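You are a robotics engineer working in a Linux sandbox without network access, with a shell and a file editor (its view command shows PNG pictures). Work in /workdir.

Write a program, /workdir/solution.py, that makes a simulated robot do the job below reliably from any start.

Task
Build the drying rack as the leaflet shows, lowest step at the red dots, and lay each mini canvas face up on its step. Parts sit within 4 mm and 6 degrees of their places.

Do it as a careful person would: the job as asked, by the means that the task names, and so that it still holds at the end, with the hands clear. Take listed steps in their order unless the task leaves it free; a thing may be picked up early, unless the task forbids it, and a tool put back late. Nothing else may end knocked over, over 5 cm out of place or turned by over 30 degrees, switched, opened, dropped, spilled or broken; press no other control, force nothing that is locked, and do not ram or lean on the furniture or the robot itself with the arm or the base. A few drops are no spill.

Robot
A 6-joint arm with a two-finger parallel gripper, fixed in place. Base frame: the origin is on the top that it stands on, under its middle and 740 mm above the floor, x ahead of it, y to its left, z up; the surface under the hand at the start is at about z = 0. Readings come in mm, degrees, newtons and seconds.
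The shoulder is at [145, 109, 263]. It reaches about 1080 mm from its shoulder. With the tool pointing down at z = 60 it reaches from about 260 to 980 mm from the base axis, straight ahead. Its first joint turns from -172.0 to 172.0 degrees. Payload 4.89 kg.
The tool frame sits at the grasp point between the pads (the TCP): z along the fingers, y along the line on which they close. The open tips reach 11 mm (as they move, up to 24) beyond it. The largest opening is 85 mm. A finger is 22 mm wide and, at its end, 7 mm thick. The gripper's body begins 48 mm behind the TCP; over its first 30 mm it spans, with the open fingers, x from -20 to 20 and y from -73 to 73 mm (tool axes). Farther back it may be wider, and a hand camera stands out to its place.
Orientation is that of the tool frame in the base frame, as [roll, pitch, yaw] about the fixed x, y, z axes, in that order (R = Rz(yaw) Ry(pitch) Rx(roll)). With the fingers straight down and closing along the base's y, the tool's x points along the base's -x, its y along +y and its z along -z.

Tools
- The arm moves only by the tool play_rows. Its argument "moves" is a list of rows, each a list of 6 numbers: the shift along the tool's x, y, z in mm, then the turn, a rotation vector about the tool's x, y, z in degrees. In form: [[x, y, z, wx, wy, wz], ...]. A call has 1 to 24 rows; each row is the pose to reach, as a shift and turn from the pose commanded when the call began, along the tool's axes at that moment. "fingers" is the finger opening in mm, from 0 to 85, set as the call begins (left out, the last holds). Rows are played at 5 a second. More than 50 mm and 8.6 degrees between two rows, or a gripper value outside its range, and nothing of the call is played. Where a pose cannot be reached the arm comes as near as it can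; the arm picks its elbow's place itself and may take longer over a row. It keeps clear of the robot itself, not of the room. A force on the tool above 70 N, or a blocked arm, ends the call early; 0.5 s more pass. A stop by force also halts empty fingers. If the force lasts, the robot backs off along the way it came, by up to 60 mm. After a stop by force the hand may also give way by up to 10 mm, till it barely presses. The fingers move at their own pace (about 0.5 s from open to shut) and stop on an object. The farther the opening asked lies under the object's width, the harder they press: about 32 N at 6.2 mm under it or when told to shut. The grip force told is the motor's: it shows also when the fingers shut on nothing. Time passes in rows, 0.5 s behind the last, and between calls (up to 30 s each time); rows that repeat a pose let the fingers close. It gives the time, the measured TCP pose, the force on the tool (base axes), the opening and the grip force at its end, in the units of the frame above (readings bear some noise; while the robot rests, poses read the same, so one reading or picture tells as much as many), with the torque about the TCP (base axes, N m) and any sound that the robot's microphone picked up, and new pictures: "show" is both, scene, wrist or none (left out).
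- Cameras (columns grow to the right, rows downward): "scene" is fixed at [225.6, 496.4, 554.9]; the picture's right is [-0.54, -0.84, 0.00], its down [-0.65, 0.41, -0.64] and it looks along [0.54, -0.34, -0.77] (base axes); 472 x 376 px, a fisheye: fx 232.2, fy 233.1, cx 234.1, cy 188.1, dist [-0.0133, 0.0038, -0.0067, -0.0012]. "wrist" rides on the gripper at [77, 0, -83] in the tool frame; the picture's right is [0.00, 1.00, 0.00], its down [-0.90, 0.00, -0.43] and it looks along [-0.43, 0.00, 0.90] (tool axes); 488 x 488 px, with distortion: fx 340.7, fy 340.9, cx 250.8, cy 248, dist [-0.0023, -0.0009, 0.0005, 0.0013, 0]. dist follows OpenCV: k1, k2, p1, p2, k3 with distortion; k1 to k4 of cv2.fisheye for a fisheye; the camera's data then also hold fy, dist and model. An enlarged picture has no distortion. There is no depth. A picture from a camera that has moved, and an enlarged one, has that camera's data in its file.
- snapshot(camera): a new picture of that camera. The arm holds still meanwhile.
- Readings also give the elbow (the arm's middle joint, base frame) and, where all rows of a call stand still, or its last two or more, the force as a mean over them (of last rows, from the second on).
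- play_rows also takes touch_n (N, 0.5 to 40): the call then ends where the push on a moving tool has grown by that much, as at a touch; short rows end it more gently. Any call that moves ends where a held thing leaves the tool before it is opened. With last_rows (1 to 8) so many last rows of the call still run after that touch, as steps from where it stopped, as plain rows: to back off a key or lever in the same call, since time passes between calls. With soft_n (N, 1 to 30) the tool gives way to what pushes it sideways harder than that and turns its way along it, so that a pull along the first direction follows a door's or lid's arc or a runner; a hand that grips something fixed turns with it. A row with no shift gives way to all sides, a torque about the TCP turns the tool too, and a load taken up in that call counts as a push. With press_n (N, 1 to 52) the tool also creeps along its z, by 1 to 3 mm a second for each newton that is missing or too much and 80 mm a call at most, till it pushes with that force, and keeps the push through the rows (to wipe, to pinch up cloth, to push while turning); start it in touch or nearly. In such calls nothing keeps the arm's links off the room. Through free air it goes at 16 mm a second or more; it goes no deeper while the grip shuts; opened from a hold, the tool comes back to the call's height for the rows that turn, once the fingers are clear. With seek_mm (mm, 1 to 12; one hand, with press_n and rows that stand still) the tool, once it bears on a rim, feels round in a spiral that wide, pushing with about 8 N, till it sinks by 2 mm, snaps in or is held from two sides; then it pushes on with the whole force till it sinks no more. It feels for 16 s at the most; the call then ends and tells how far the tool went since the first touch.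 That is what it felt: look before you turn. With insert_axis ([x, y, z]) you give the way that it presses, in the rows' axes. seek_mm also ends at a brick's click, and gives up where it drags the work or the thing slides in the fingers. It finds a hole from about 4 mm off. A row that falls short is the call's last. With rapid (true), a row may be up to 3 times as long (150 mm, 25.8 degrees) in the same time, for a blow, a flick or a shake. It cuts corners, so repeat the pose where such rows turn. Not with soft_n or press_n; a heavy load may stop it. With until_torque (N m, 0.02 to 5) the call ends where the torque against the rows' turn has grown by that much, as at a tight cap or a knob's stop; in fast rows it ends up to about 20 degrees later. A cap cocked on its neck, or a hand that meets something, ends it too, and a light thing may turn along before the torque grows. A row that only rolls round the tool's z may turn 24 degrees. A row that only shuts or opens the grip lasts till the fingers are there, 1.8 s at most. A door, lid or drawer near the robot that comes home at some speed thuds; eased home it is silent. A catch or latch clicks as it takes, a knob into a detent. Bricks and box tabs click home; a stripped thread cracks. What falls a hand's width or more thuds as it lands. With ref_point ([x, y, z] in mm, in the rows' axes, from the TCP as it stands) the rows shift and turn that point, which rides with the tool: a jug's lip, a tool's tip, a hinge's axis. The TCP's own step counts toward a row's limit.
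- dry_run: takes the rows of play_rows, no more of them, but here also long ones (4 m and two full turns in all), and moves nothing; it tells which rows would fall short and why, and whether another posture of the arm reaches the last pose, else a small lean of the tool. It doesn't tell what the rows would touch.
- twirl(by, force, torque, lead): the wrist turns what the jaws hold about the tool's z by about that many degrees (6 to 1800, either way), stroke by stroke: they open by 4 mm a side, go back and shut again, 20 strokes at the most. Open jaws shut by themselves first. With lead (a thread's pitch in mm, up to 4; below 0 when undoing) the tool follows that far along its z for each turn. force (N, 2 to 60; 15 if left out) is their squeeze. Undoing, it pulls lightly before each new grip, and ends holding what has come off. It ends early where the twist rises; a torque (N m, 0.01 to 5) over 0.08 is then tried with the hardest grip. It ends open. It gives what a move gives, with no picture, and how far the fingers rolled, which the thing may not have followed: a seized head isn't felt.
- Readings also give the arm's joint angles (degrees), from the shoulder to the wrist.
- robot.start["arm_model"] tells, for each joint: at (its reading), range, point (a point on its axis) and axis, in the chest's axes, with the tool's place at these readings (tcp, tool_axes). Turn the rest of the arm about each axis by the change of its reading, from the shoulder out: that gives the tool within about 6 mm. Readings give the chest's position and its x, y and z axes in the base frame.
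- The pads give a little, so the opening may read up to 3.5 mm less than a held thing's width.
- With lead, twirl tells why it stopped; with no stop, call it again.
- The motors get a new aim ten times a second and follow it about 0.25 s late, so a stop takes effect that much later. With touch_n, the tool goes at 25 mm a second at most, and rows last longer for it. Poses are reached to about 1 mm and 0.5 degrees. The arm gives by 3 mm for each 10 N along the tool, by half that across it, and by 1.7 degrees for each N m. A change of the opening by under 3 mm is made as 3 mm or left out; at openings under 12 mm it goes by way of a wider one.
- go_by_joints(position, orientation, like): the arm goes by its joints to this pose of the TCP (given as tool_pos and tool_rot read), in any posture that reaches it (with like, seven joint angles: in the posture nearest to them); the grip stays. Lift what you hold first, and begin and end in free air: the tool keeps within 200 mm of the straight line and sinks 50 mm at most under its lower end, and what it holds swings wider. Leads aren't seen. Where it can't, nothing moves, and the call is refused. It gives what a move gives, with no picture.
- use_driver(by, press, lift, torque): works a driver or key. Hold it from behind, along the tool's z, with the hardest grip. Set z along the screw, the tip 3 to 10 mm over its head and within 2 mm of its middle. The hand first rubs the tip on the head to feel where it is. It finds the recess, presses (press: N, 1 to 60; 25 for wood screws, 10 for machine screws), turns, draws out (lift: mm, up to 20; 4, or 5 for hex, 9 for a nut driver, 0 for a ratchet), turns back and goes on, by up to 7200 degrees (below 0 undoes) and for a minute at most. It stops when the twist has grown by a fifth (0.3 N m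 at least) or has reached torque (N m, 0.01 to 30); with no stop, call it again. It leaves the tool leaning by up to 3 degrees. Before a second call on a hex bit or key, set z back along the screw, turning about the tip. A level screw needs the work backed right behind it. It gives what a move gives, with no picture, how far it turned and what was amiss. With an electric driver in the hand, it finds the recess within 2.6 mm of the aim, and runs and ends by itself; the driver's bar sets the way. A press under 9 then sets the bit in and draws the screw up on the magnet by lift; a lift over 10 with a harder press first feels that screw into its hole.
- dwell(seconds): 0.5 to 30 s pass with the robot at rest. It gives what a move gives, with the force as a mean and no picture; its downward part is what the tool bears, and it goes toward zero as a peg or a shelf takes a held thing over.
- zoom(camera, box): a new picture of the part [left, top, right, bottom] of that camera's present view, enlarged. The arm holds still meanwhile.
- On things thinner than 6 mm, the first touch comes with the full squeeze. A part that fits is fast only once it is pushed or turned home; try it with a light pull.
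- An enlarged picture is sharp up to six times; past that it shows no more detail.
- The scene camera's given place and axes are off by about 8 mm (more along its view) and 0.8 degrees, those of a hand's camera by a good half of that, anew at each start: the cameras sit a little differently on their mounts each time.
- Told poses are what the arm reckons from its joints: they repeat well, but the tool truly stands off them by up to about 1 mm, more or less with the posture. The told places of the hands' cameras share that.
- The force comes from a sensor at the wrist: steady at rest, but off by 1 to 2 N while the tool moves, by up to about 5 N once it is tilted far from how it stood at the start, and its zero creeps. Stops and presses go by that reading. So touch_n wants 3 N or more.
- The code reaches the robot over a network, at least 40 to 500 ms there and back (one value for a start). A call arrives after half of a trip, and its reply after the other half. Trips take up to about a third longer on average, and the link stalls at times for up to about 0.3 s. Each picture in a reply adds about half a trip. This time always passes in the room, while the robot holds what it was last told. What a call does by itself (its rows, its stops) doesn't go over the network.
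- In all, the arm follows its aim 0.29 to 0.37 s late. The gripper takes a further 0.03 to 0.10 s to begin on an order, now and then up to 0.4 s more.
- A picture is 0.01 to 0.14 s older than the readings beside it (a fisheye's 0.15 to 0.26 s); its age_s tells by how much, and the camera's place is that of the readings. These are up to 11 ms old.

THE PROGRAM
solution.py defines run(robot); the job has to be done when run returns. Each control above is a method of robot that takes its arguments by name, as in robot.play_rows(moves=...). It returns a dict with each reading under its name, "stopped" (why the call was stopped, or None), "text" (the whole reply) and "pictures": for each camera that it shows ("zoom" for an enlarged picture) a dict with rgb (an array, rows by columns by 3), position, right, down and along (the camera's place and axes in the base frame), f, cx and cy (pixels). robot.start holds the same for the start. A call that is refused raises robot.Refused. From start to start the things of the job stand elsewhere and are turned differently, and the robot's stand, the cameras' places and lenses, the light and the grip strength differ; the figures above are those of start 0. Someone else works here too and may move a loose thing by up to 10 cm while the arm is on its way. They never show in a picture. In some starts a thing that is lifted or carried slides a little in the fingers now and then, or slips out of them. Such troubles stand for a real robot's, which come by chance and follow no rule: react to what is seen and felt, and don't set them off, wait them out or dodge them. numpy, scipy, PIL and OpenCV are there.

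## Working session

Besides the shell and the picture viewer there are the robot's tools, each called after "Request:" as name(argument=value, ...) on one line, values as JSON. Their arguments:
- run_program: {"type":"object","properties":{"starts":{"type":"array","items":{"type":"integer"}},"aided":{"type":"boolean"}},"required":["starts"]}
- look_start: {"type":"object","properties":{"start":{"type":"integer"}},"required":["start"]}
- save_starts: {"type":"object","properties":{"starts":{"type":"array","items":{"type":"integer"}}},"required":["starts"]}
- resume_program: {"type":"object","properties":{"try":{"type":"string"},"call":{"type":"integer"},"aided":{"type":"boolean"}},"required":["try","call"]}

Start 0 reads:
time: 0.0
tool_pos: [441.9, -127.1, 259.3]
tool_rot: [180.0, 0.0, 180.0]
ft_force: [0.0, 0.0, 0.0]
torque: [0.0, 0.0, 0.0]
finger_gap: 85.2
grip_force: 0.0
joint angles: [-37.8, -9.2, 0.0, 126.7, 117.5, 90.1, -37.8]
elbow: [11.1, 47.1, 683.0]
chest position: [-0.1, -0.1, 263.1]
chest axes: [[1.0, -0.0002, 0.0], [0.0002, 1.0, 0.0], [0.0, 0.0, 1.0]]
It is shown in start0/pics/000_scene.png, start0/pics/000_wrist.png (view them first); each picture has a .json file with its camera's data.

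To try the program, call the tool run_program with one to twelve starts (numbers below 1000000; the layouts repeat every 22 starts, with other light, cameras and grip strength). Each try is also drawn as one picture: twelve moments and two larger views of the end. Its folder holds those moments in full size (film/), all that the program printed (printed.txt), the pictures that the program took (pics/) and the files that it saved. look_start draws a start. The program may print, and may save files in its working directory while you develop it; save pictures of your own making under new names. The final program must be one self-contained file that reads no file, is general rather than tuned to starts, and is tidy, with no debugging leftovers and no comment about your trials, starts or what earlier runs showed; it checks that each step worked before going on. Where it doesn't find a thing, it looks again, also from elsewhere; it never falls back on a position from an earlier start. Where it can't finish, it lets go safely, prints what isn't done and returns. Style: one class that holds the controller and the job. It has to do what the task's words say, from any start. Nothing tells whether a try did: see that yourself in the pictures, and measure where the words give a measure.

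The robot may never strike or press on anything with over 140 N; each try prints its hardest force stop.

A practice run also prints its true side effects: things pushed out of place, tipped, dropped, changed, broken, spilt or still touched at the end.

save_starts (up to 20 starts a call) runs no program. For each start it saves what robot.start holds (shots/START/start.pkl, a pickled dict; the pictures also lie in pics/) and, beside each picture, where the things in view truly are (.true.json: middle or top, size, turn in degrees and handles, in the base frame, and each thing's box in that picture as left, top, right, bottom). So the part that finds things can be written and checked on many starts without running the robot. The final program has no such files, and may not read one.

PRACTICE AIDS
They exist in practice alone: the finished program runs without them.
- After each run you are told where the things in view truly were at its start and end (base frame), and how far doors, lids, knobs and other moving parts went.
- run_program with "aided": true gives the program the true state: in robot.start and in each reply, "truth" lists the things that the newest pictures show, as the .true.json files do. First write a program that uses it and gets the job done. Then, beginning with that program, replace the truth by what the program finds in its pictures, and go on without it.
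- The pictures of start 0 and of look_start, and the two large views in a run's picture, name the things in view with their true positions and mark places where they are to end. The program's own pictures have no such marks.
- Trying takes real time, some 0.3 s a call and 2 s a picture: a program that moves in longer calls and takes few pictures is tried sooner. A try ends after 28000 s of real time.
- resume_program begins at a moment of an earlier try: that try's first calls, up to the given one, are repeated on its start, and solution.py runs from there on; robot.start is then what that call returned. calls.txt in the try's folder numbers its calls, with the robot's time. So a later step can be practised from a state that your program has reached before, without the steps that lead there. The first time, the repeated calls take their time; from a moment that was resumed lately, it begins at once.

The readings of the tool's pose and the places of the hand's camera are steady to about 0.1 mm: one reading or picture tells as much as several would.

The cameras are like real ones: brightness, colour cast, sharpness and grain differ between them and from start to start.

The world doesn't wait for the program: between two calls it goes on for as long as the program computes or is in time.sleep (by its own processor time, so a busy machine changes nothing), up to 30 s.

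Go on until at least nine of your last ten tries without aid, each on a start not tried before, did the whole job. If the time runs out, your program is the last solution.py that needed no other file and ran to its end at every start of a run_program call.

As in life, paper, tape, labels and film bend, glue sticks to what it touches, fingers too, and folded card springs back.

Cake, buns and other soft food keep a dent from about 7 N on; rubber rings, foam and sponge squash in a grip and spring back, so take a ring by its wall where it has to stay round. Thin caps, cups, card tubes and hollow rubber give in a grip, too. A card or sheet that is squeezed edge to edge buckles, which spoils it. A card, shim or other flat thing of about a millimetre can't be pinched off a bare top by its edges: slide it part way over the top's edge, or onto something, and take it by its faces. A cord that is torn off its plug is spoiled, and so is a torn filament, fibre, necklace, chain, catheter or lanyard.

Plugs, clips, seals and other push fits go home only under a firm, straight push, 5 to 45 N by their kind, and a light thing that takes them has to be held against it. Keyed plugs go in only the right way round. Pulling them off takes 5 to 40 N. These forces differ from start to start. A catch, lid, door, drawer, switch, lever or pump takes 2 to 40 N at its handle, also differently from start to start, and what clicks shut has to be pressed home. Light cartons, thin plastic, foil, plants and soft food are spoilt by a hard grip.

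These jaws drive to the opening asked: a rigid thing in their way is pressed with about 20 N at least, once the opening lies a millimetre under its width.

```bash
cd /workdir; ls -laR . | head -50; cat start0/pics/*.json; nproc; free -g; python3 -V
```

```text
.:
total 16
drwxr-xr-x  4 agent agent 4096 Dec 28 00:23 .
drwxr-xr-x 22 root  root  4096 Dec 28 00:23 ..
drwxr-xr-x  2 agent agent 4096 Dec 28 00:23 pics
drwxr-xr-x  3 agent agent 4096 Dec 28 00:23 start0

./pics:
total 8
drwxr-xr-x 2 agent agent 4096 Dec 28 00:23 .
drwxr-xr-x 4 agent agent 4096 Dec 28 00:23 ..

./start0:
total 12
drwxr-xr-x 3 agent agent 4096 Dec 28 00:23 .
drwxr-xr-x 4 agent agent 4096 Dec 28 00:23 ..
drwxr-xr-x 2 agent agent 4096 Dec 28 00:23 pics

./start0/pics:
total 672
drwxr-xr-x 2 agent agent   4096 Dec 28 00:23 .
drwxr-xr-x 3 agent agent   4096 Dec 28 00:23 ..
-rw-r--r-- 1 agent agent    274 Jan  1  1970 000_scene.json
-rw-r--r-- 1 agent agent 293813 Jan  1  1970 000_scene.png
-rw-r--r-- 1 agent agent    272 Jan  1  1970 000_wrist.json
-rw-r--r-- 1 agent agent 375968 Jan  1  1970 000_wrist.png
{"position": [225.6, 496.4, 554.9], "right": [-0.5371, -0.8435, 0.0], "down": [-0.6509, 0.4144, -0.6361], "along": [0.5366, -0.3417, -0.7716], "f": 232.2, "cx": 234.1, "cy": 188.1, "fy": 233.1, "dist": [-0.0133, 0.0038, -0.0067, -0.0012], "model": "fisheye", "age_s": 0.231}{"position": [365.5, -126.3, 342.4], "right": [0.0007, 1.0, -0.0004], "down": [0.902, -0.0005, 0.4318], "along": [0.4318, -0.0007, -0.902], "f": 340.7, "cx": 250.8, "cy": 248.0, "fy": 340.9, "dist": [-0.0023, -0.0009, 0.0005, 0.0013, 0], "model": "radial", "age_s": 0.034}2
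               total        used        free      shared  buff/cache   available
Mem:               3           0           3           0           0           3
Swap:              0           0           0
Python 3.13.15
```

View /workdir/start0/pics/000_scene.png

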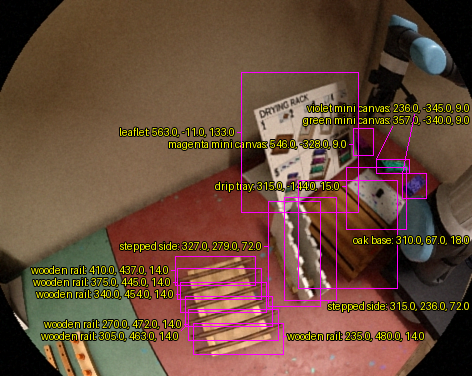

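View /workdir/start0/pics/000_wrist.png

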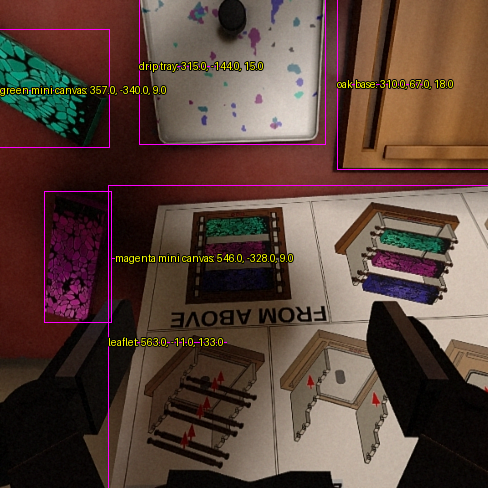

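Request:
save_starts(starts=[0,1,2,3,4,5,6,7,8,9,10,11,12,13,14,15,16,17,18,19])

```text
shots/0: start.pkl, pics/000_scene.true.json, pics/000_wrist.true.json
shots/1: start.pkl, pics/000_scene.true.json, pics/000_wrist.true.json
shots/2: start.pkl, pics/000_scene.true.json, pics/000_wrist.true.json
shots/3: start.pkl, pics/000_scene.true.json, pics/000_wrist.true.json
shots/4: start.pkl, pics/000_scene.true.json, pics/000_wrist.true.json
shots/5: start.pkl, pics/000_scene.true.json, pics/000_wrist.true.json
shots/6: start.pkl, pics/000_scene.true.json, pics/000_wrist.true.json
shots/7: start.pkl, pics/000_scene.true.json, pics/000_wrist.true.json
shots/8: start.pkl, pics/000_scene.true.json, pics/000_wrist.true.json
shots/9: start.pkl, pics/000_scene.true.json, pics/000_wrist.true.json
shots/10: start.pkl, pics/000_scene.true.json, pics/000_wrist.true.json
shots/11: start.pkl, pics/000_scene.true.json, pics/000_wrist.true.json
shots/12: start.pkl, pics/000_scene.true.json, pics/000_wrist.true.json
shots/13: start.pkl, pics/000_scene.true.json, pics/000_wrist.true.json
shots/14: start.pkl, pics/000_scene.true.json, pics/000_wrist.true.json
shots/15: start.pkl, pics/000_scene.true.json, pics/000_wrist.true.json
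shots/16: start.pkl, pics/000_scene.true.json, pics/000_wrist.true.json
shots/17: start.pkl, pics/000_scene.true.json, pics/000_wrist.true.json
shots/18: start.pkl, pics/000_scene.true.json, pics/000_wrist.true.json
shots/19: start.pkl, pics/000_scene.true.json, pics/000_wrist.true.json
```

Request:
look_start(start=1)

```text
time: 0.0
tool_pos: [543.7, -332.7, 318.6]
tool_rot: [-180.0, 0.0, -180.0]
ft_force: [0.0, 0.0, 0.0]
torque: [0.0, 0.0, 0.0]
finger_gap: 85.0
grip_force: 0.0
joint angles: [-47.7, 13.2, 0.0, 94.0, 107.2, 90.0, -47.7]
elbow: [131.0, -67.1, 676.9]
chest position: [0.1, -0.2, 263.3]
chest axes: [[1.0, 0.0, 0.0], [0.0, 1.0, 0.0], [0.0, 0.0, 1.0]]
pictures: runs/002_start1/pics/000_scene.png, runs/002_start1/pics/000_wrist.png
```

```bash
cd /workdir; ls shots/0 shots/0/pics; cat shots/0/pics/000_scene.true.json; echo; cat shots/0/pics/000_wrist.true.json; python3 -c "
import pickle
d=pickle.load(open('shots/0/start.pkl','rb'))
for k,v in d.items():
    if k=='pictures':
        for c,p in v.items(): print(c,{a:(b if a!='rgb' else b.shape) for a,b in p.items()})
    else: print(k,':',v)
"; pip list 2>/dev/null
```

```text
shots/0:
pics
start.pkl

shots/0/pics:
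000_scene.json
000_scene.png
000_scene.true.json
000_wrist.json
000_wrist.png
000_wrist.true.json
{"time_s": 0.0, "things": [{"name": "drip tray", "centre": [315.0, -144.0, 15.0], "size": [152.0, 200.0, 30.0], "yaw": -88.0, "tilt": 0, "foot_top_z": [0.0, 30.0], "box": [346, 167, 406, 229]}, {"name": "stepped side", "centre": [327.0, 279.0, 72.0], "size": [9.0, 216.0, 128.0], "yaw": -106.0, "tilt": 0, "foot_top_z": [8.0, 136.0], "box": [268, 201, 320, 306]}, {"name": "stepped side", "centre": [315.0, 236.0, 72.0], "size": [9.0, 216.0, 128.0], "yaw": -106.0, "tilt": 0, "foot_top_z": [8.0, 136.0], "box": [284, 197, 336, 300]}, {"name": "wooden rail", "centre": [235.0, 480.0, 14.0], "size": [200.0, 12.0, 12.0], "yaw": -104.0, "tilt": 0, "foot_top_z": [8.0, 20.0], "box": [193, 323, 283, 354]}, {"name": "wooden rail", "centre": [270.0, 472.0, 14.0], "size": [200.0, 12.0, 12.0], "yaw": -104.0, "tilt": 0, "foot_top_z": [8.0, 20.0], "box": [188, 309, 278, 340]}, {"name": "wooden rail", "centre": [305.0, 463.0, 14.0], "size": [200.0, 12.0, 12.0], "yaw": -104.0, "tilt": 0, "foot_top_z": [8.0, 20.0], "box": [185, 296, 272, 326]}, {"name": "wooden rail", "centre": [340.0, 454.0, 14.0], "size": [200.0, 12.0, 12.0], "yaw": -104.0, "tilt": 0, "foot_top_z": [8.0, 20.0], "box": [180, 282, 266, 312]}, {"name": "wooden rail", "centre": [375.0, 445.0, 14.0], "size": [200.0, 12.0, 12.0], "yaw": -104.0, "tilt": 0, "foot_top_z": [8.0, 20.0], "box": [177, 268, 261, 299]}, {"name": "wooden rail", "centre": [410.0, 437.0, 14.0], "size": [200.0, 12.0, 12.0], "yaw": -104.0, "tilt": 0, "foot_top_z": [8.0, 20.0], "box": [175, 256, 255, 285]}, {"name": "green mini canvas", "centre": [357.0, -340.0, 9.0], "size": [152.0, 51.0, 17.0], "yaw": -122.0, "tilt": 0, "foot_top_z": [0.0, 17.0], "box": [376, 159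, 409, 173]}, {"name": "magenta mini canvas", "centre": [546.0, -328.0, 9.0], "size": [152.0, 51.0, 17.0], "yaw": -19.0, "tilt": 0, "foot_top_z": [0.0, 17.0], "box": [353, 128, 373, 155]}, {"name": "violet mini canvas", "centre": [236.0, -345.0, 9.0], "size": [152.0, 51.0, 17.0], "yaw": -96.0, "tilt": 0, "foot_top_z": [0.0, 17.0], "box": [402, 173, 426, 198]}, {"name": "leaflet", "centre": [563.0, -11.0, 133.0], "size": [420.0, 193.0, 265.0], "yaw": -86.0, "tilt": 0, "foot_top_z": [0.0, 265.0], "box": [241, 72, 358, 212]}, {"name": "oak base", "centre": [310.0, 67.0, 18.0], "size": [220.0, 250.0, 35.0], "yaw": -90.0, "tilt": 0, "foot_top_z": [0.0, 35.0], "box": [298, 180, 397, 288]}]}
{"time_s": 0.0, "things": [{"name": "drip tray", "centre": [315.0, -144.0, 15.0], "size": [152.0, 200.0, 30.0], "yaw": -88.0, "tilt": 0, "foot_top_z": [0.0, 30.0], "box": [139, -6, 325, 144]}, {"name": "stepped side", "centre": [327.0, 279.0, 72.0], "size": [9.0, 216.0, 128.0], "yaw": -106.0, "tilt": 0, "foot_top_z": [8.0, 136.0]}, {"name": "stepped side", "centre": [315.0, 236.0, 72.0], "size": [9.0, 216.0, 128.0], "yaw": -106.0, "tilt": 0, "foot_top_z": [8.0, 136.0]}, {"name": "wooden rail", "centre": [235.0, 480.0, 14.0], "size": [200.0, 12.0, 12.0], "yaw": -104.0, "tilt": 0, "foot_top_z": [8.0, 20.0]}, {"name": "wooden rail", "centre": [270.0, 472.0, 14.0], "size": [200.0, 12.0, 12.0], "yaw": -104.0, "tilt": 0, "foot_top_z": [8.0, 20.0]}, {"name": "wooden rail", "centre": [305.0, 463.0, 14.0], "size": [200.0, 12.0, 12.0], "yaw": -104.0, "tilt": 0, "foot_top_z": [8.0, 20.0]}, {"name": "wooden rail", "centre": [340.0, 454.0, 14.0], "size": [200.0, 12.0, 12.0], "yaw": -104.0, "tilt": 0, "foot_top_z": [8.0, 20.0]}, {"name": "wooden rail", "centre": [375.0, 445.0, 14.0], "size": [200.0, 12.0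, 12.0], "yaw": -104.0, "tilt": 0, "foot_top_z": [8.0, 20.0]}, {"name": "wooden rail", "centre": [410.0, 437.0, 14.0], "size": [200.0, 12.0, 12.0], "yaw": -104.0, "tilt": 0, "foot_top_z": [8.0, 20.0]}, {"name": "green mini canvas", "centre": [357.0, -340.0, 9.0], "size": [152.0, 51.0, 17.0], "yaw": -122.0, "tilt": 0, "foot_top_z": [0.0, 17.0], "box": [-2, 29, 109, 147]}, {"name": "magenta mini canvas", "centre": [546.0, -328.0, 9.0], "size": [152.0, 51.0, 17.0], "yaw": -19.0, "tilt": 0, "foot_top_z": [0.0, 17.0], "box": [44, 191, 111, 322]}, {"name": "violet mini canvas", "centre": [236.0, -345.0, 9.0], "size": [152.0, 51.0, 17.0], "yaw": -96.0, "tilt": 0, "foot_top_z": [0.0, 17.0]}, {"name": "leaflet", "centre": [563.0, -11.0, 133.0], "size": [420.0, 193.0, 265.0], "yaw": -86.0, "tilt": 0, "foot_top_z": [0.0, 265.0], "box": [108, 185, 505, 502]}, {"name": "oak base", "centre": [310.0, 67.0, 18.0], "size": [220.0, 250.0, 35.0], "yaw": -90.0, "tilt": 0, "foot_top_z": [0.0, 35.0], "box": [337, -6, 505, 169]}]}stopped : None
text : time: 0.0
tool_pos: [441.9, -127.1, 259.3]
tool_rot: [180.0, 0.0, 180.0]
ft_force: [0.0, 0.0, 0.0]
torque: [0.0, 0.0, 0.0]
finger_gap: 85.2
grip_force: 0.0
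joint angles: [-37.8, -9.2, 0.0, 126.7, 117.5, 90.1, -37.8]
elbow: [11.1, 47.1, 683.0]
chest position: [-0.1, -0.1, 263.1]
chest axes: [[1.0, -0.0002, 0.0], [0.0002, 1.0, 0.0], [0.0, 0.0, 1.0]]
time : 0.0
tool_pos : [441.9, -127.1, 259.3]
tool_rot : [180.0, 0.0, 180.0]
ft_force : [0.0, 0.0, 0.0]
torque : [0.0, 0.0, 0.0]
finger_gap : 85.2
grip_force : 0.0
joint angles : [-37.8, -9.2, 0.0, 126.7, 117.5, 90.1, -37.8]
elbow : [11.1, 47.1, 683.0]
chest position : [-0.1, -0.1, 263.1]
chest axes : [[1.0, -0.0002, 0.0], [0.0002, 1.0, 0.0], [0.0, 0.0, 1.0]]
scene {'position': array([225.6, 496.4, 554.9]), 'right': array([-0.5371, -0.8435,  0.    ]), 'down': array([-0.6509,  0.4144, -0.6361]), 'along': array([ 0.5366, -0.3417, -0.7716]), 'f': 232.2, 'cx': 234.1, 'cy': 188.1, 'fy': 233.1, 'dist': array([-0.0133,  0.0038, -0.0067, -0.0012]), 'model': 'fisheye', 'age_s': 0.231, 'rgb': (376, 472, 3)}
wrist {'position': array([ 365.5, -126.3,  342.4]), 'right': array([ 7.e-04,  1.e+00, -4.e-04]), 'down': array([ 9.020e-01, -5.000e-04,  4.318e-01]), 'along': array([ 4.318e-01, -7.000e-04, -9.020e-01]), 'f': 340.7, 'cx': 250.8, 'cy': 248.0, 'fy': 340.9, 'dist': array([-0.0023, -0.0009,  0.0005,  0.0013,  0.    ]), 'model': 'radial', 'age_s': 0.034, 'rgb': (488, 488, 3)}
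arm_model : {'at': [-37.8, -9.17, 0.0, 126.71, 117.54, 90.06, -37.78], 'range': [[-170.0, 170.0], [-95.0, 112.0], [0.0, 0.0], [2.0, 164.0], [-66.0, 273.0], [-170.0, 170.0], [-175.0, 175.0]], 'point': [[60.0, 0.0, 0.0], [144.6, 109.0, 0.0], [144.6, 109.0, 0.0], [10.8, 47.0, 419.6], [285.4, -166.0, 238.3], [363.3, -65.6, 238.3], [442.2, -127.0, 138.3]], 'axis': [[0.0, 0.0, 1.0], [0.6128, 0.7902, 0.0], [0.0, 0.0, 0.0], [0.6128, 0.7902, 0.0], [-0.6128, -0.7902, 0.0], [-0.7902, 0.6128, 0.0001], [-0.0007, -0.0007, -1.0]], 'slides': [False, False, False, False, False, False, False], 'tcp': [442.1, -127.1, -3.7], 'tool_axes': [[-1.0, 0.0003, 0.0007], [0.0003, 1.0, -0.0007], [-0.0007, -0.0007, -1.0]]}
```

View /workdir/runs/002_start1/pics/000_scene.png

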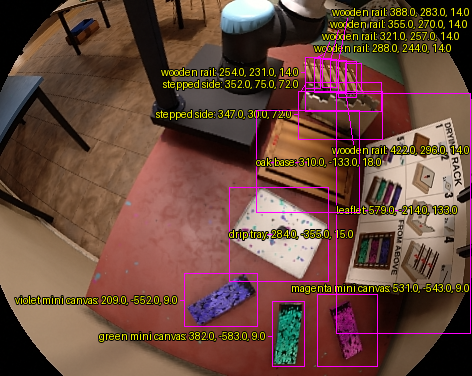

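View /workdir/runs/002_start1/pics/000_wrist.png

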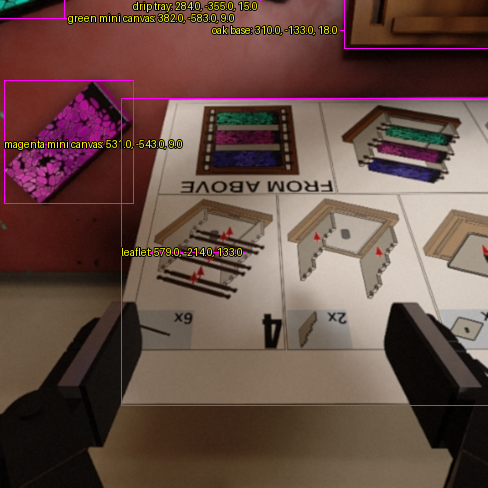

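```bash
cd /workdir; cat > tab.py <<'E'
import json,pickle,sys,numpy as np
from PIL import Image
for s in range(int(sys.argv[1]),int(sys.argv[2])):
    d=pickle.load(open(f'shots/{s}/start.pkl','rb'))
    t=json.load(open(f'shots/{s}/pics/000_scene.true.json'))['things']
    sc=d['pictures']['scene'];w=d['pictures']['wrist']
    print('==',s,'tool',d['tool_pos'],d['tool_rot'],'chest',d['chest position'],'scene',sc['position'],sc['along'],sc['rgb'].shape,sc['f'],sc.get('model'),'wrist',np.round(w['position']-d['tool_pos'],1),w['along'],w['rgb'].shape,w['f'],w.get('model'))
    seen=set()
    for x in t:
        if x['name']=='wooden rail' and 'r' in seen: 
            print(x['centre'][:2],end='');continue
        if x['name']=='wooden rail': seen.add('r')
        print('\n  ',x['name'],x['centre'],x['size'],x['yaw'],x['tilt'] or '',end='')
    print()
E
python3 tab.py 0 20 | sed 's/\.0\b//g'
```

```text
== 0 tool [441.9, -127.1, 259.3] [180, 0, 180] chest [-0.1, -0.1, 263.1] scene [225.6 496.4 554.9] [ 0.5366 -0.3417 -0.7716] (376, 472, 3) 232.2 fisheye wrist [-76.4   0.8  83.1] [ 4.318e-01 -7.000e-04 -9.020e-01] (488, 488, 3) 340.7 radial

   drip tray [315, -144, 15] [152, 200, 30] -88 
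   stepped side [327, 279, 72] [9, 216, 128] -106 
   stepped side [315, 236, 72] [9, 216, 128] -106 
   wooden rail [235, 480, 14] [200, 12, 12] -104 [270, 472][305, 463][340, 454][375, 445][410, 437]
   green mini canvas [357, -340, 9] [152, 51, 17] -122 
   magenta mini canvas [546, -328, 9] [152, 51, 17] -19 
   violet mini canvas [236, -345, 9] [152, 51, 17] -96 
   leaflet [563, -11, 133] [420, 193, 265] -86 
   oak base [310, 67, 18] [220, 250, 35] -90 
== 1 tool [543.7, -332.7, 318.6] [-180, 0, -180] chest [0.1, -0.2, 263.3] scene [ 218.7 -496.5  552.2] [-0.1245  0.3345 -0.9341] (376, 472, 3) 232.2 fisheye wrist [-78.   -0.4  82.9] [ 0.4303 -0.0027 -0.9027] (488, 488, 3) 340.7 radial

   drip tray [284, -355, 15] [152, 200, 30] -101 
   stepped side [352, 75, 72] [9, 216, 128] -97 
   stepped side [347, 30, 72] [9, 216, 128] -97 
   wooden rail [254, 231, 14] [200, 12, 12] -69 [288, 244][321, 257][355, 270][388, 283][422, 296]
   green mini canvas [382, -583, 9] [152, 51, 17] -75 
   magenta mini canvas [531, -543, 9] [152, 51, 17] -53 
   violet mini canvas [209, -552, 9] [152, 51, 17] -127 
   leaflet [579, -214, 133] [420, 193, 265] -90 
   oak base [310, -133, 18] [220, 250, 35] -90 
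== 2 tool [271.5, 526.1, 296.1] [-179.9, 0.3, -179.6] chest [0, -0, 262.9] scene [ 224.2 -490.5  721.9] [ 0.4006  0.9106 -0.1018] (376, 472, 3) 232.2 fisheye wrist [-77.2   0.5  82.5] [ 0.4348  0.0014 -0.9006] (488, 488, 3) 340.7 radial

   drip tray [490, 1, 15] [152, 200, 30] -42 
   stepped side [209, 300, 72] [9, 216, 128] -51 
   stepped side [237, 265, 72] [9, 216, 128] -51 
   wooden rail [8, 410, 14] [200, 12, 12] -61 [39, 427][71, 444][103, 462][134, 479][166, 496]
   green mini canvas [696, -157, 9] [152, 51, 17] 162 
   magenta mini canvas [767, 45, 9] [152, 51, 17] -12 
   violet mini canvas [406, -219, 9] [152, 51, 17] -161 
   rail cradle [87, 453, 7] [218, 136, 13] 29 
   side stand [223, 283, 13] [80, 156, 26] -51 
   leaflet [549, 276, 133] [420, 193, 265] -45 
== 3 tool [438.5, -95.4, 352.6] [-180, 0, -180] chest [0.1, -0.1, 262.9] scene [393.3 496.3 555.8] [-0.6354 -0.3502 -0.6882] (376, 472, 3) 232.2 fisheye wrist [-77.9  -0.6  82.9] [ 0.4313 -0.0012 -0.9022] (488, 488, 3) 340.7 radial

   drip tray [230, -359, 15] [152, 200, 30] -98 
   stepped side [302, 84, 72] [9, 216, 128] -86 
   stepped side [306, 39, 72] [9, 216, 128] -86 
   wooden rail [181, 329, 14] [200, 12, 12] -126 [211, 308][240, 287][269, 266][298, 245][327, 224]
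   green mini canvas [365, -560, 9] [152, 51, 17] -94 
   magenta mini canvas [575, -435, 9] [152, 51, 17] -56 
   violet mini canvas [131, -555, 9] [152, 51, 17] -111 
   leaflet [573, -95, 133] [420, 193, 265] -87 
   oak base [310, -133, 18] [220, 250, 35] -90 
   side stand [304, 61, 13] [80, 156, 26] -86 
== 4 tool [618.9, 7.2, 292.2] [179.9, 0.1, 179.9] chest [0.2, -0.1, 263] scene [394.6 496.4 554.8] [-0.5157 -0.3387 -0.787 ] (376, 472, 3) 232.2 fisheye wrist [-76.3  -1.3  82.7] [ 0.4319  0.001  -0.9019] (488, 488, 3) 340.7 radial

   drip tray [339, -154, 15] [152, 200, 30] -91 
   stepped side [328, 276, 72] [9, 216, 128] -101 
   stepped side [319, 232, 72] [9, 216, 128] -101 
   wooden rail [196, 490, 14] [200, 12, 12] -111 [230, 477][263, 464][297, 452][331, 439][364, 426]
   green mini canvas [333, -298, 9] [152, 51, 17] -170 
   magenta mini canvas [585, -345, 9] [152, 51, 17] -84 
   violet mini canvas [128, -355, 9] [152, 51, 17] 160 
   leaflet [574, 6, 133] [420, 193, 265] -91 
   oak base [310, 67, 18] [220, 250, 35] -90 
== 5 tool [562.1, -175.8, 311] [180, 0, 180] chest [0.1, 0.1, 263.1] scene [218.8 492.8 555.5] [-0.1128 -0.6855 -0.7193] (376, 472, 3) 232.2 fisheye wrist [-77.1  -1.1  82.7] [ 4.292e-01 -6.000e-04 -9.032e-01] (488, 488, 3) 340.7 radial

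   drip tray [517, -116, 15] [152, 200, 30] -44 
   stepped side [251, 235, 72] [9, 216, 128] -44 
   stepped side [284, 204, 72] [9, 216, 128] -44 
   wooden rail [106, 345, 14] [200, 12, 12] -48 [133, 369][160, 393][186, 417][213, 442][240, 466]
   green mini canvas [737, -237, 9] [152, 51, 17] 127 
   magenta mini canvas [810, -135, 9] [152, 51, 17] -45 
   violet mini canvas [583, -311, 9] [152, 51, 17] -97 
   oak base [384, 55, 18] [220, 250, 35] -45 
   leaflet [621, 181, 133] [420, 193, 265] -50 
== 6 tool [375.1, -343.4, 353.5] [180, 0.1, 179.9] chest [-0, -0, 263] scene [404.1 496.9 552.9] [ 0.392  -0.2974 -0.8706] (376, 472, 3) 232.2 fisheye wrist [-77.7   0.3  82.9] [ 0.4316 -0.0015 -0.9021] (488, 488, 3) 340.7 radial

   drip tray [268, -362, 15] [152, 200, 30] -90 
   stepped side [307, 73, 72] [9, 216, 128] -83 
   stepped side [312, 29, 72] [9, 216, 128] -83 
   wooden rail [273, 291, 14] [200, 12, 12] -97 [309, 286][344, 281][380, 277][416, 272][451, 267]
   green mini canvas [289, -552, 9] [152, 51, 17] -94 
   magenta mini canvas [448, -569, 9] [152, 51, 17] 172 
   violet mini canvas [206, -592, 9] [152, 51, 17] 82 
   leaflet [564, -261, 133] [420, 193, 265] -86 
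   oak base [310, -133, 18] [220, 250, 35] -90 
== 7 tool [372.3, -385.2, 304] [-180, 0, 180] chest [-0.1, 0.1, 263] scene [398.1 640.5 558. ] [-0.1846 -0.9042 -0.3851] (376, 472, 3) 232.2 fisheye wrist [-76.5  -1.2  83. ] [ 4.305e-01 -8.000e-04 -9.026e-01] (488, 488, 3) 340.7 radial

   drip tray [267, -355, 15] [152, 200, 30] -93 
   stepped side [344, 86, 72] [9, 216, 128] -83 
   stepped side [350, 41, 72] [9, 216, 128] -83 
   wooden rail [157, 307, 14] [200, 12, 12] -114 [190, 293][223, 278][256, 263][289, 249][322, 234]
   green mini canvas [314, -539, 9] [152, 51, 17] -98 
   magenta mini canvas [420, -619, 9] [152, 51, 17] 93 
   violet mini canvas [149, -541, 9] [152, 51, 17] 101 
   leaflet [568, -259, 133] [420, 193, 265] -90 
   oak base [310, -133, 18] [220, 250, 35] -90 
== 8 tool [305.6, 319.8, 277.8] [-179.9, 0, 180] chest [-0.1, 0, 263.1] scene [ 53.9 644.  555.4] [ 0.3632 -0.5747 -0.7333] (376, 472, 3) 232.2 fisheye wrist [-75.9   0.7  82.6] [ 0.4323 -0.0012 -0.9017] (488, 488, 3) 340.7 radial

   drip tray [408, -123, 15] [152, 200, 30] -47 
   stepped side [172, 278, 72] [9, 216, 128] -47 
   stepped side [203, 245, 72] [9, 216, 128] -47 
   wooden rail [-2, 366, 14] [200, 12, 12] -51 [26, 389][54, 411][82, 434][109, 457][137, 480]
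   magenta mini canvas [708, 13, 9] [152, 51, 17] 31 
   violet mini canvas [530, -318, 9] [152, 51, 17] -159 
   leaflet [478, 331, 133] [420, 193, 265] -42 
   side stand [187, 262, 13] [80, 156, 26] -47 
   oak base [313, 125, 18] [220, 250, 35] -45 
   rail cradle [68, 423, 7] [218, 136, 13] 39 
== 9 tool [513.5, -89.2, 285.8] [180, 0, 180] chest [0.1, 0.1, 263] scene [ 48.3 645.  552.9] [-0.1597 -0.4733 -0.8663] (376, 472, 3) 232.2 fisheye wrist [-76.4   1.   82.8] [ 0.4311  0.0014 -0.9023] (488, 488, 3) 340.7 radial

   drip tray [483, -2, 15] [152, 200, 30] -46 
   stepped side [171, 286, 72] [9, 216, 128] -35 
   stepped side [208, 260, 72] [9, 216, 128] -35 
   wooden rail [35, 394, 14] [200, 12, 12] -33 [55, 424][74, 455][94, 485][113, 515][132, 546]
   green mini canvas [588, -174, 9] [152, 51, 17] -54 
   magenta mini canvas [714, -5, 9] [152, 51, 17] -163 
   violet mini canvas [431, -247, 9] [152, 51, 17] -27 
   oak base [313, 125, 18] [220, 250, 35] -45 
   leaflet [538, 276, 133] [420, 193, 265] -48 
== 10 tool [171.3, 526.1, 298.7] [180, 0, -180] chest [-0, 0.1, 263] scene [ 224.7 -497.   713.1] [ 0.4412  0.2815 -0.8521] (376, 472, 3) 232.2 fisheye wrist [-77.7   0.7  83.1] [ 0.4302 -0.0014 -0.9027] (488, 488, 3) 340.7 radial

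   drip tray [467, -24, 15] [152, 200, 30] -46 
   stepped side [183, 298, 72] [9, 216, 128] -38 
   stepped side [219, 270, 72] [9, 216, 128] -38 
   wooden rail [57, 388, 14] [200, 12, 12] -30 [75, 419][93, 450][111, 481][129, 513][147, 544]
   green mini canvas [645, -169, 9] [152, 51, 17] -39 
   magenta mini canvas [764, 11, 9] [152, 51, 17] 30 
   violet mini canvas [431, -302, 9] [152, 51, 17] 65 
   rail cradle [102, 466, 7] [218, 136, 13] 60 
   side stand [201, 284, 13] [80, 156, 26] -38 
== 11 tool [515.9, 37.2, 288.9] [-180, 0, -179.9] chest [0.1, 0.1, 263.1] scene [214.6 497.3 553.5] [-0.5138 -0.2603 -0.8175] (376, 472, 3) 232.2 fisheye wrist [-77.7   0.7  83.1] [ 4.303e-01 -2.000e-04 -9.027e-01] (488, 488, 3) 340.7 radial

   drip tray [468, -40, 15] [152, 200, 30] -48 
   stepped side [157, 274, 72] [9, 216, 128] -33 
   stepped side [195, 250, 72] [9, 216, 128] -33 
   wooden rail [28, 403, 14] [200, 12, 12] -44 [53, 429][78, 455][103, 482][128, 508][152, 534]
   green mini canvas [602, -167, 9] [152, 51, 17] -38 
   magenta mini canvas [722, -45, 9] [152, 51, 17] -37 
   violet mini canvas [518, -297, 9] [152, 51, 17] -14 
   leaflet [536, 245, 133] [420, 193, 265] -44 
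   oak base [313, 125, 18] [220, 250, 35] -45 
== 12 tool [602.2, -54.5, 296.7] [-180, 0, -180] chest [-0.1, 0.1, 263] scene [ 58.5 500.5 715.9] [ 0.8062  0.0542 -0.5891] (376, 472, 3) 232.2 fisheye wrist [-77.5  -0.2  83.1] [ 4.306e-01  4.000e-04 -9.026e-01] (488, 488, 3) 340.7 radial

   drip tray [314, -171, 15] [152, 200, 30] -88 
   stepped side [316, 272, 72] [9, 216, 128] -93 
   stepped side [313, 227, 72] [9, 216, 128] -93 
   wooden rail [248, 499, 14] [200, 12, 12] -120 [279, 481][310, 463][342, 446][373, 428][404, 410]
   green mini canvas [353, -368, 9] [152, 51, 17] -93 
   magenta mini canvas [530, -374, 9] [152, 51, 17] 42 
   leaflet [551, -25, 133] [420, 193, 265] -90 
   oak base [310, 67, 18] [220, 250, 35] -90 
== 13 tool [304.5, 479.4, 351.1] [-180, 0, 180] chest [-0, -0.2, 262.8] scene [ 58.3 499.8 556.6] [ 0.7909 -0.0127 -0.6118] (376, 472, 3) 232.2 fisheye wrist [-77.8   1.2  82.8] [ 4.300e-01 -8.000e-04 -9.029e-01] (488, 488, 3) 340.7 radial

   drip tray [304, -149, 15] [152, 200, 30] -85 
   stepped side [300, 284, 72] [9, 216, 128] -91 
   stepped side [299, 239, 72] [9, 216, 128] -91 
   wooden rail [209, 461, 14] [200, 12, 12] -80 [244, 467][280, 473][315, 479][351, 485][386, 491]
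   green mini canvas [361, -368, 9] [152, 51, 17] -91 
   magenta mini canvas [577, -321, 9] [152, 51, 17] 158 
   violet mini canvas [203, -368, 9] [152, 51, 17] 33 
   rail cradle [297, 476, 7] [218, 136, 13] 10 
   side stand [299, 261, 13] [80, 156, 26] -91 
== 14 tool [487.9, 221.2, 313.5] [180, 0, -179.9] chest [-0.2, -0, 262.8] scene [ 58.1 498.7 716.5] [ 0.769  -0.1228 -0.6274] (376, 472, 3) 232.2 fisheye wrist [-77.3  -1.5  82.6] [ 4.308e-01  3.000e-04 -9.025e-01] (488, 488, 3) 340.7 radial

   drip tray [358, -157, 15] [152, 200, 30] 101 
   stepped side [323, 281, 72] [9, 216, 128] -103 
   stepped side [313, 237, 72] [9, 216, 128] -103 
   wooden rail [185, 525, 14] [200, 12, 12] -122 [215, 506][246, 487][277, 468][307, 449][338, 430]
   green mini canvas [328, -414, 9] [152, 51, 17] -101 
   magenta mini canvas [459, -357, 9] [152, 51, 17] 110 
   leaflet [584, 7, 133] [420, 193, 265] -90 
   side stand [318, 259, 13] [80, 156, 26] -103 
   oak base [310, 67, 18] [220, 250, 35] -90 
== 15 tool [182.9, 453.7, 266.7] [180, 0, 180] chest [-0, -0.1, 263.1] scene [ 47.3 494.8 553.3] [-0.2574 -0.4995 -0.8272] (376, 472, 3) 232.2 fisheye wrist [-77.2  -1.5  83.2] [ 0.4296  0.     -0.903 ] (488, 488, 3) 340.7 radial

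   drip tray [458, -53, 15] [152, 200, 30] -38 
   stepped side [177, 302, 72] [9, 216, 128] -52 
   stepped side [204, 267, 72] [9, 216, 128] -52 
   wooden rail [-3, 403, 14] [200, 12, 12] -64 [29, 419][61, 434][94, 450][126, 466][159, 482]
   green mini canvas [628, -152, 9] [152, 51, 17] -42 
   magenta mini canvas [698, 34, 9] [152, 51, 17] -82 
   violet mini canvas [501, -327, 9] [152, 51, 17] 173 
   rail cradle [78, 442, 7] [218, 136, 13] 26 
   side stand [191, 285, 13] [80, 156, 26] -52 
   leaflet [511, 299, 133] [420, 193, 265] -42 
   oak base [313, 125, 18] [220, 250, 35] -45 
== 16 tool [517.4, 212.2, 294.2] [-180, 0, -180] chest [0.1, 0.1, 263] scene [397.2 497.4 552.3] [-0.2678 -0.2414 -0.9328] (376, 472, 3) 232.2 fisheye wrist [-76.8   0.7  83.1] [ 0.4292  0.001  -0.9032] (488, 488, 3) 340.7 radial

   drip tray [344, -148, 15] [152, 200, 30] -91 
   stepped side [319, 293, 72] [9, 216, 128] -91 
   stepped side [318, 248, 72] [9, 216, 128] -91 
   wooden rail [241, 441, 14] [200, 12, 12] -71 [275, 452][309, 464][344, 475][378, 487][412, 498]
   green mini canvas [325, -368, 9] [152, 51, 17] -90 
   magenta mini canvas [502, -397, 9] [152, 51, 17] 70 
   violet mini canvas [144, -310, 9] [152, 51, 17] -21 
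   leaflet [575, -26, 133] [420, 193, 265] -90 
   side stand [318, 270, 13] [80, 156, 26] -91 
   oak base [310, 67, 18] [220, 250, 35] -90 
   rail cradle [327, 469, 7] [218, 136, 13] 19 
== 17 tool [557.7, -174.1, 286.2] [-180, 0, -180] chest [-0.1, 0.1, 263.2] scene [ 216.1 -496.1  714.1] [-0.3655  0.378  -0.8506] (376, 472, 3) 232.2 fisheye wrist [-77.7   0.5  83.1] [ 0.4309  0.0014 -0.9024] (488, 488, 3) 340.7 radial

   drip tray [92, -297, 15] [152, 200, 30] -137 
   stepped side [434, -50, 72] [9, 216, 128] -133 
   stepped side [404, -83, 72] [9, 216, 128] -133 
   wooden rail [400, 195, 14] [200, 12, 12] -110 [434, 183][468, 170][501, 158][535, 145][569, 133]
   green mini canvas [35, -494, 9] [152, 51, 17] -99 
   magenta mini canvas [140, -601, 9] [152, 51, 17] -126 
   violet mini canvas [-167, -351, 9] [152, 51, 17] 17 
   side stand [419, -67, 13] [80, 156, 26] -133 
   leaflet [395, -413, 133] [420, 193, 265] -136 
   oak base [267, -172, 18] [220, 250, 35] -135 
   rail cradle [484, 164, 7] [218, 136, 13] -20 
== 18 tool [468.7, -340.6, 269.2] [180, 0, 179.9] chest [0.1, -0, 263] scene [404.1 496.2 714.1] [ 0.3958 -0.3545 -0.8472] (376, 472, 3) 232.2 fisheye wrist [-77.5  -0.2  82.8] [ 0.4311 -0.0026 -0.9022] (488, 488, 3) 340.7 radial

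   drip tray [325, -549, 15] [152, 200, 30] -94 
   stepped side [287, -124, 72] [9, 216, 128] -93 
   stepped side [285, -168, 72] [9, 216, 128] -93 
   wooden rail [370, 5, 14] [200, 12, 12] -63 [403, 21][435, 38][467, 54][499, 70][531, 86]
   green mini canvas [295, -783, 9] [152, 51, 17] 84 
   magenta mini canvas [473, -730, 9] [152, 51, 17] 159 
   violet mini canvas [92, -727, 9] [152, 51, 17] 12 
   leaflet [562, -380, 133] [420, 193, 265] -88 
   oak base [310, -333, 18] [220, 250, 35] -90 
   side stand [286, -146, 13] [80, 156, 26] -93 
== 19 tool [489.2, 276.2, 282.8] [179.9, 0, 180] chest [0.1, 0.1, 263.1] scene [ 46.8 643.7 554.3] [-0.3037 -0.599  -0.7409] (376, 472, 3) 232.2 fisheye wrist [-77.6  -0.3  82.9] [ 0.4298  0.0023 -0.9029] (488, 488, 3) 340.7 radial

   drip tray [393, 31, 15] [152, 200, 30] -37 
   stepped side [61, 310, 72] [9, 216, 128] -60 
   stepped side [84, 271, 72] [9, 216, 128] -60 
   wooden rail [-11, 468, 14] [200, 12, 12] -53 [17, 489][46, 511][75, 533][103, 555][132, 577]
   green mini canvas [563, -59, 9] [152, 51, 17] -39 
   magenta mini canvas [661, 32, 9] [152, 51, 17] 35 
   violet mini canvas [462, -248, 9] [152, 51, 17] -90 
   leaflet [463, 357, 133] [420, 193, 265] -43 
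   oak base [243, 196, 18] [220, 250, 35] -45 
```

```bash
cd /workdir; cat > mont.py <<'E'
import sys
from PIL import Image, ImageDraw
def mont(files,out,cols,size=None,labels=None):
    ims=[Image.open(f).convert('RGB') if isinstance(f,str) else Image.fromarray(f) for f in files]
    if size: ims=[i.resize((size,int(size*i.height/i.width)),Image.LANCZOS) for i in ims]
    w=max(i.width for i in ims);h=max(i.height for i in ims)
    M=Image.new('RGB',(w*cols,h*((len(ims)+cols-1)//cols)))
    for k,i in enumerate(ims):
        if labels: ImageDraw.Draw(i).text((3,3),str(labels[k]),fill=(255,255,0))
        M.paste(i,(k%cols*w,k//cols*h))
    M.save(out)
if __name__=='__main__':
    mont(sys.argv[4:],sys.argv[1],int(sys.argv[2]),int(sys.argv[3]) or None,[f.split('/')[-1] for f in sys.argv[4:]])
E
python3 -c "
from mont import *
mont([f'shots/{s}/pics/000_scene.png' for s in range(12)],'/tmp/a.png',4,None,range(12))
mont([f'shots/{s}/pics/000_wrist.png' for s in range(12)],'/tmp/b.png',4,None,range(12))
"
```

```text
(no output)
```

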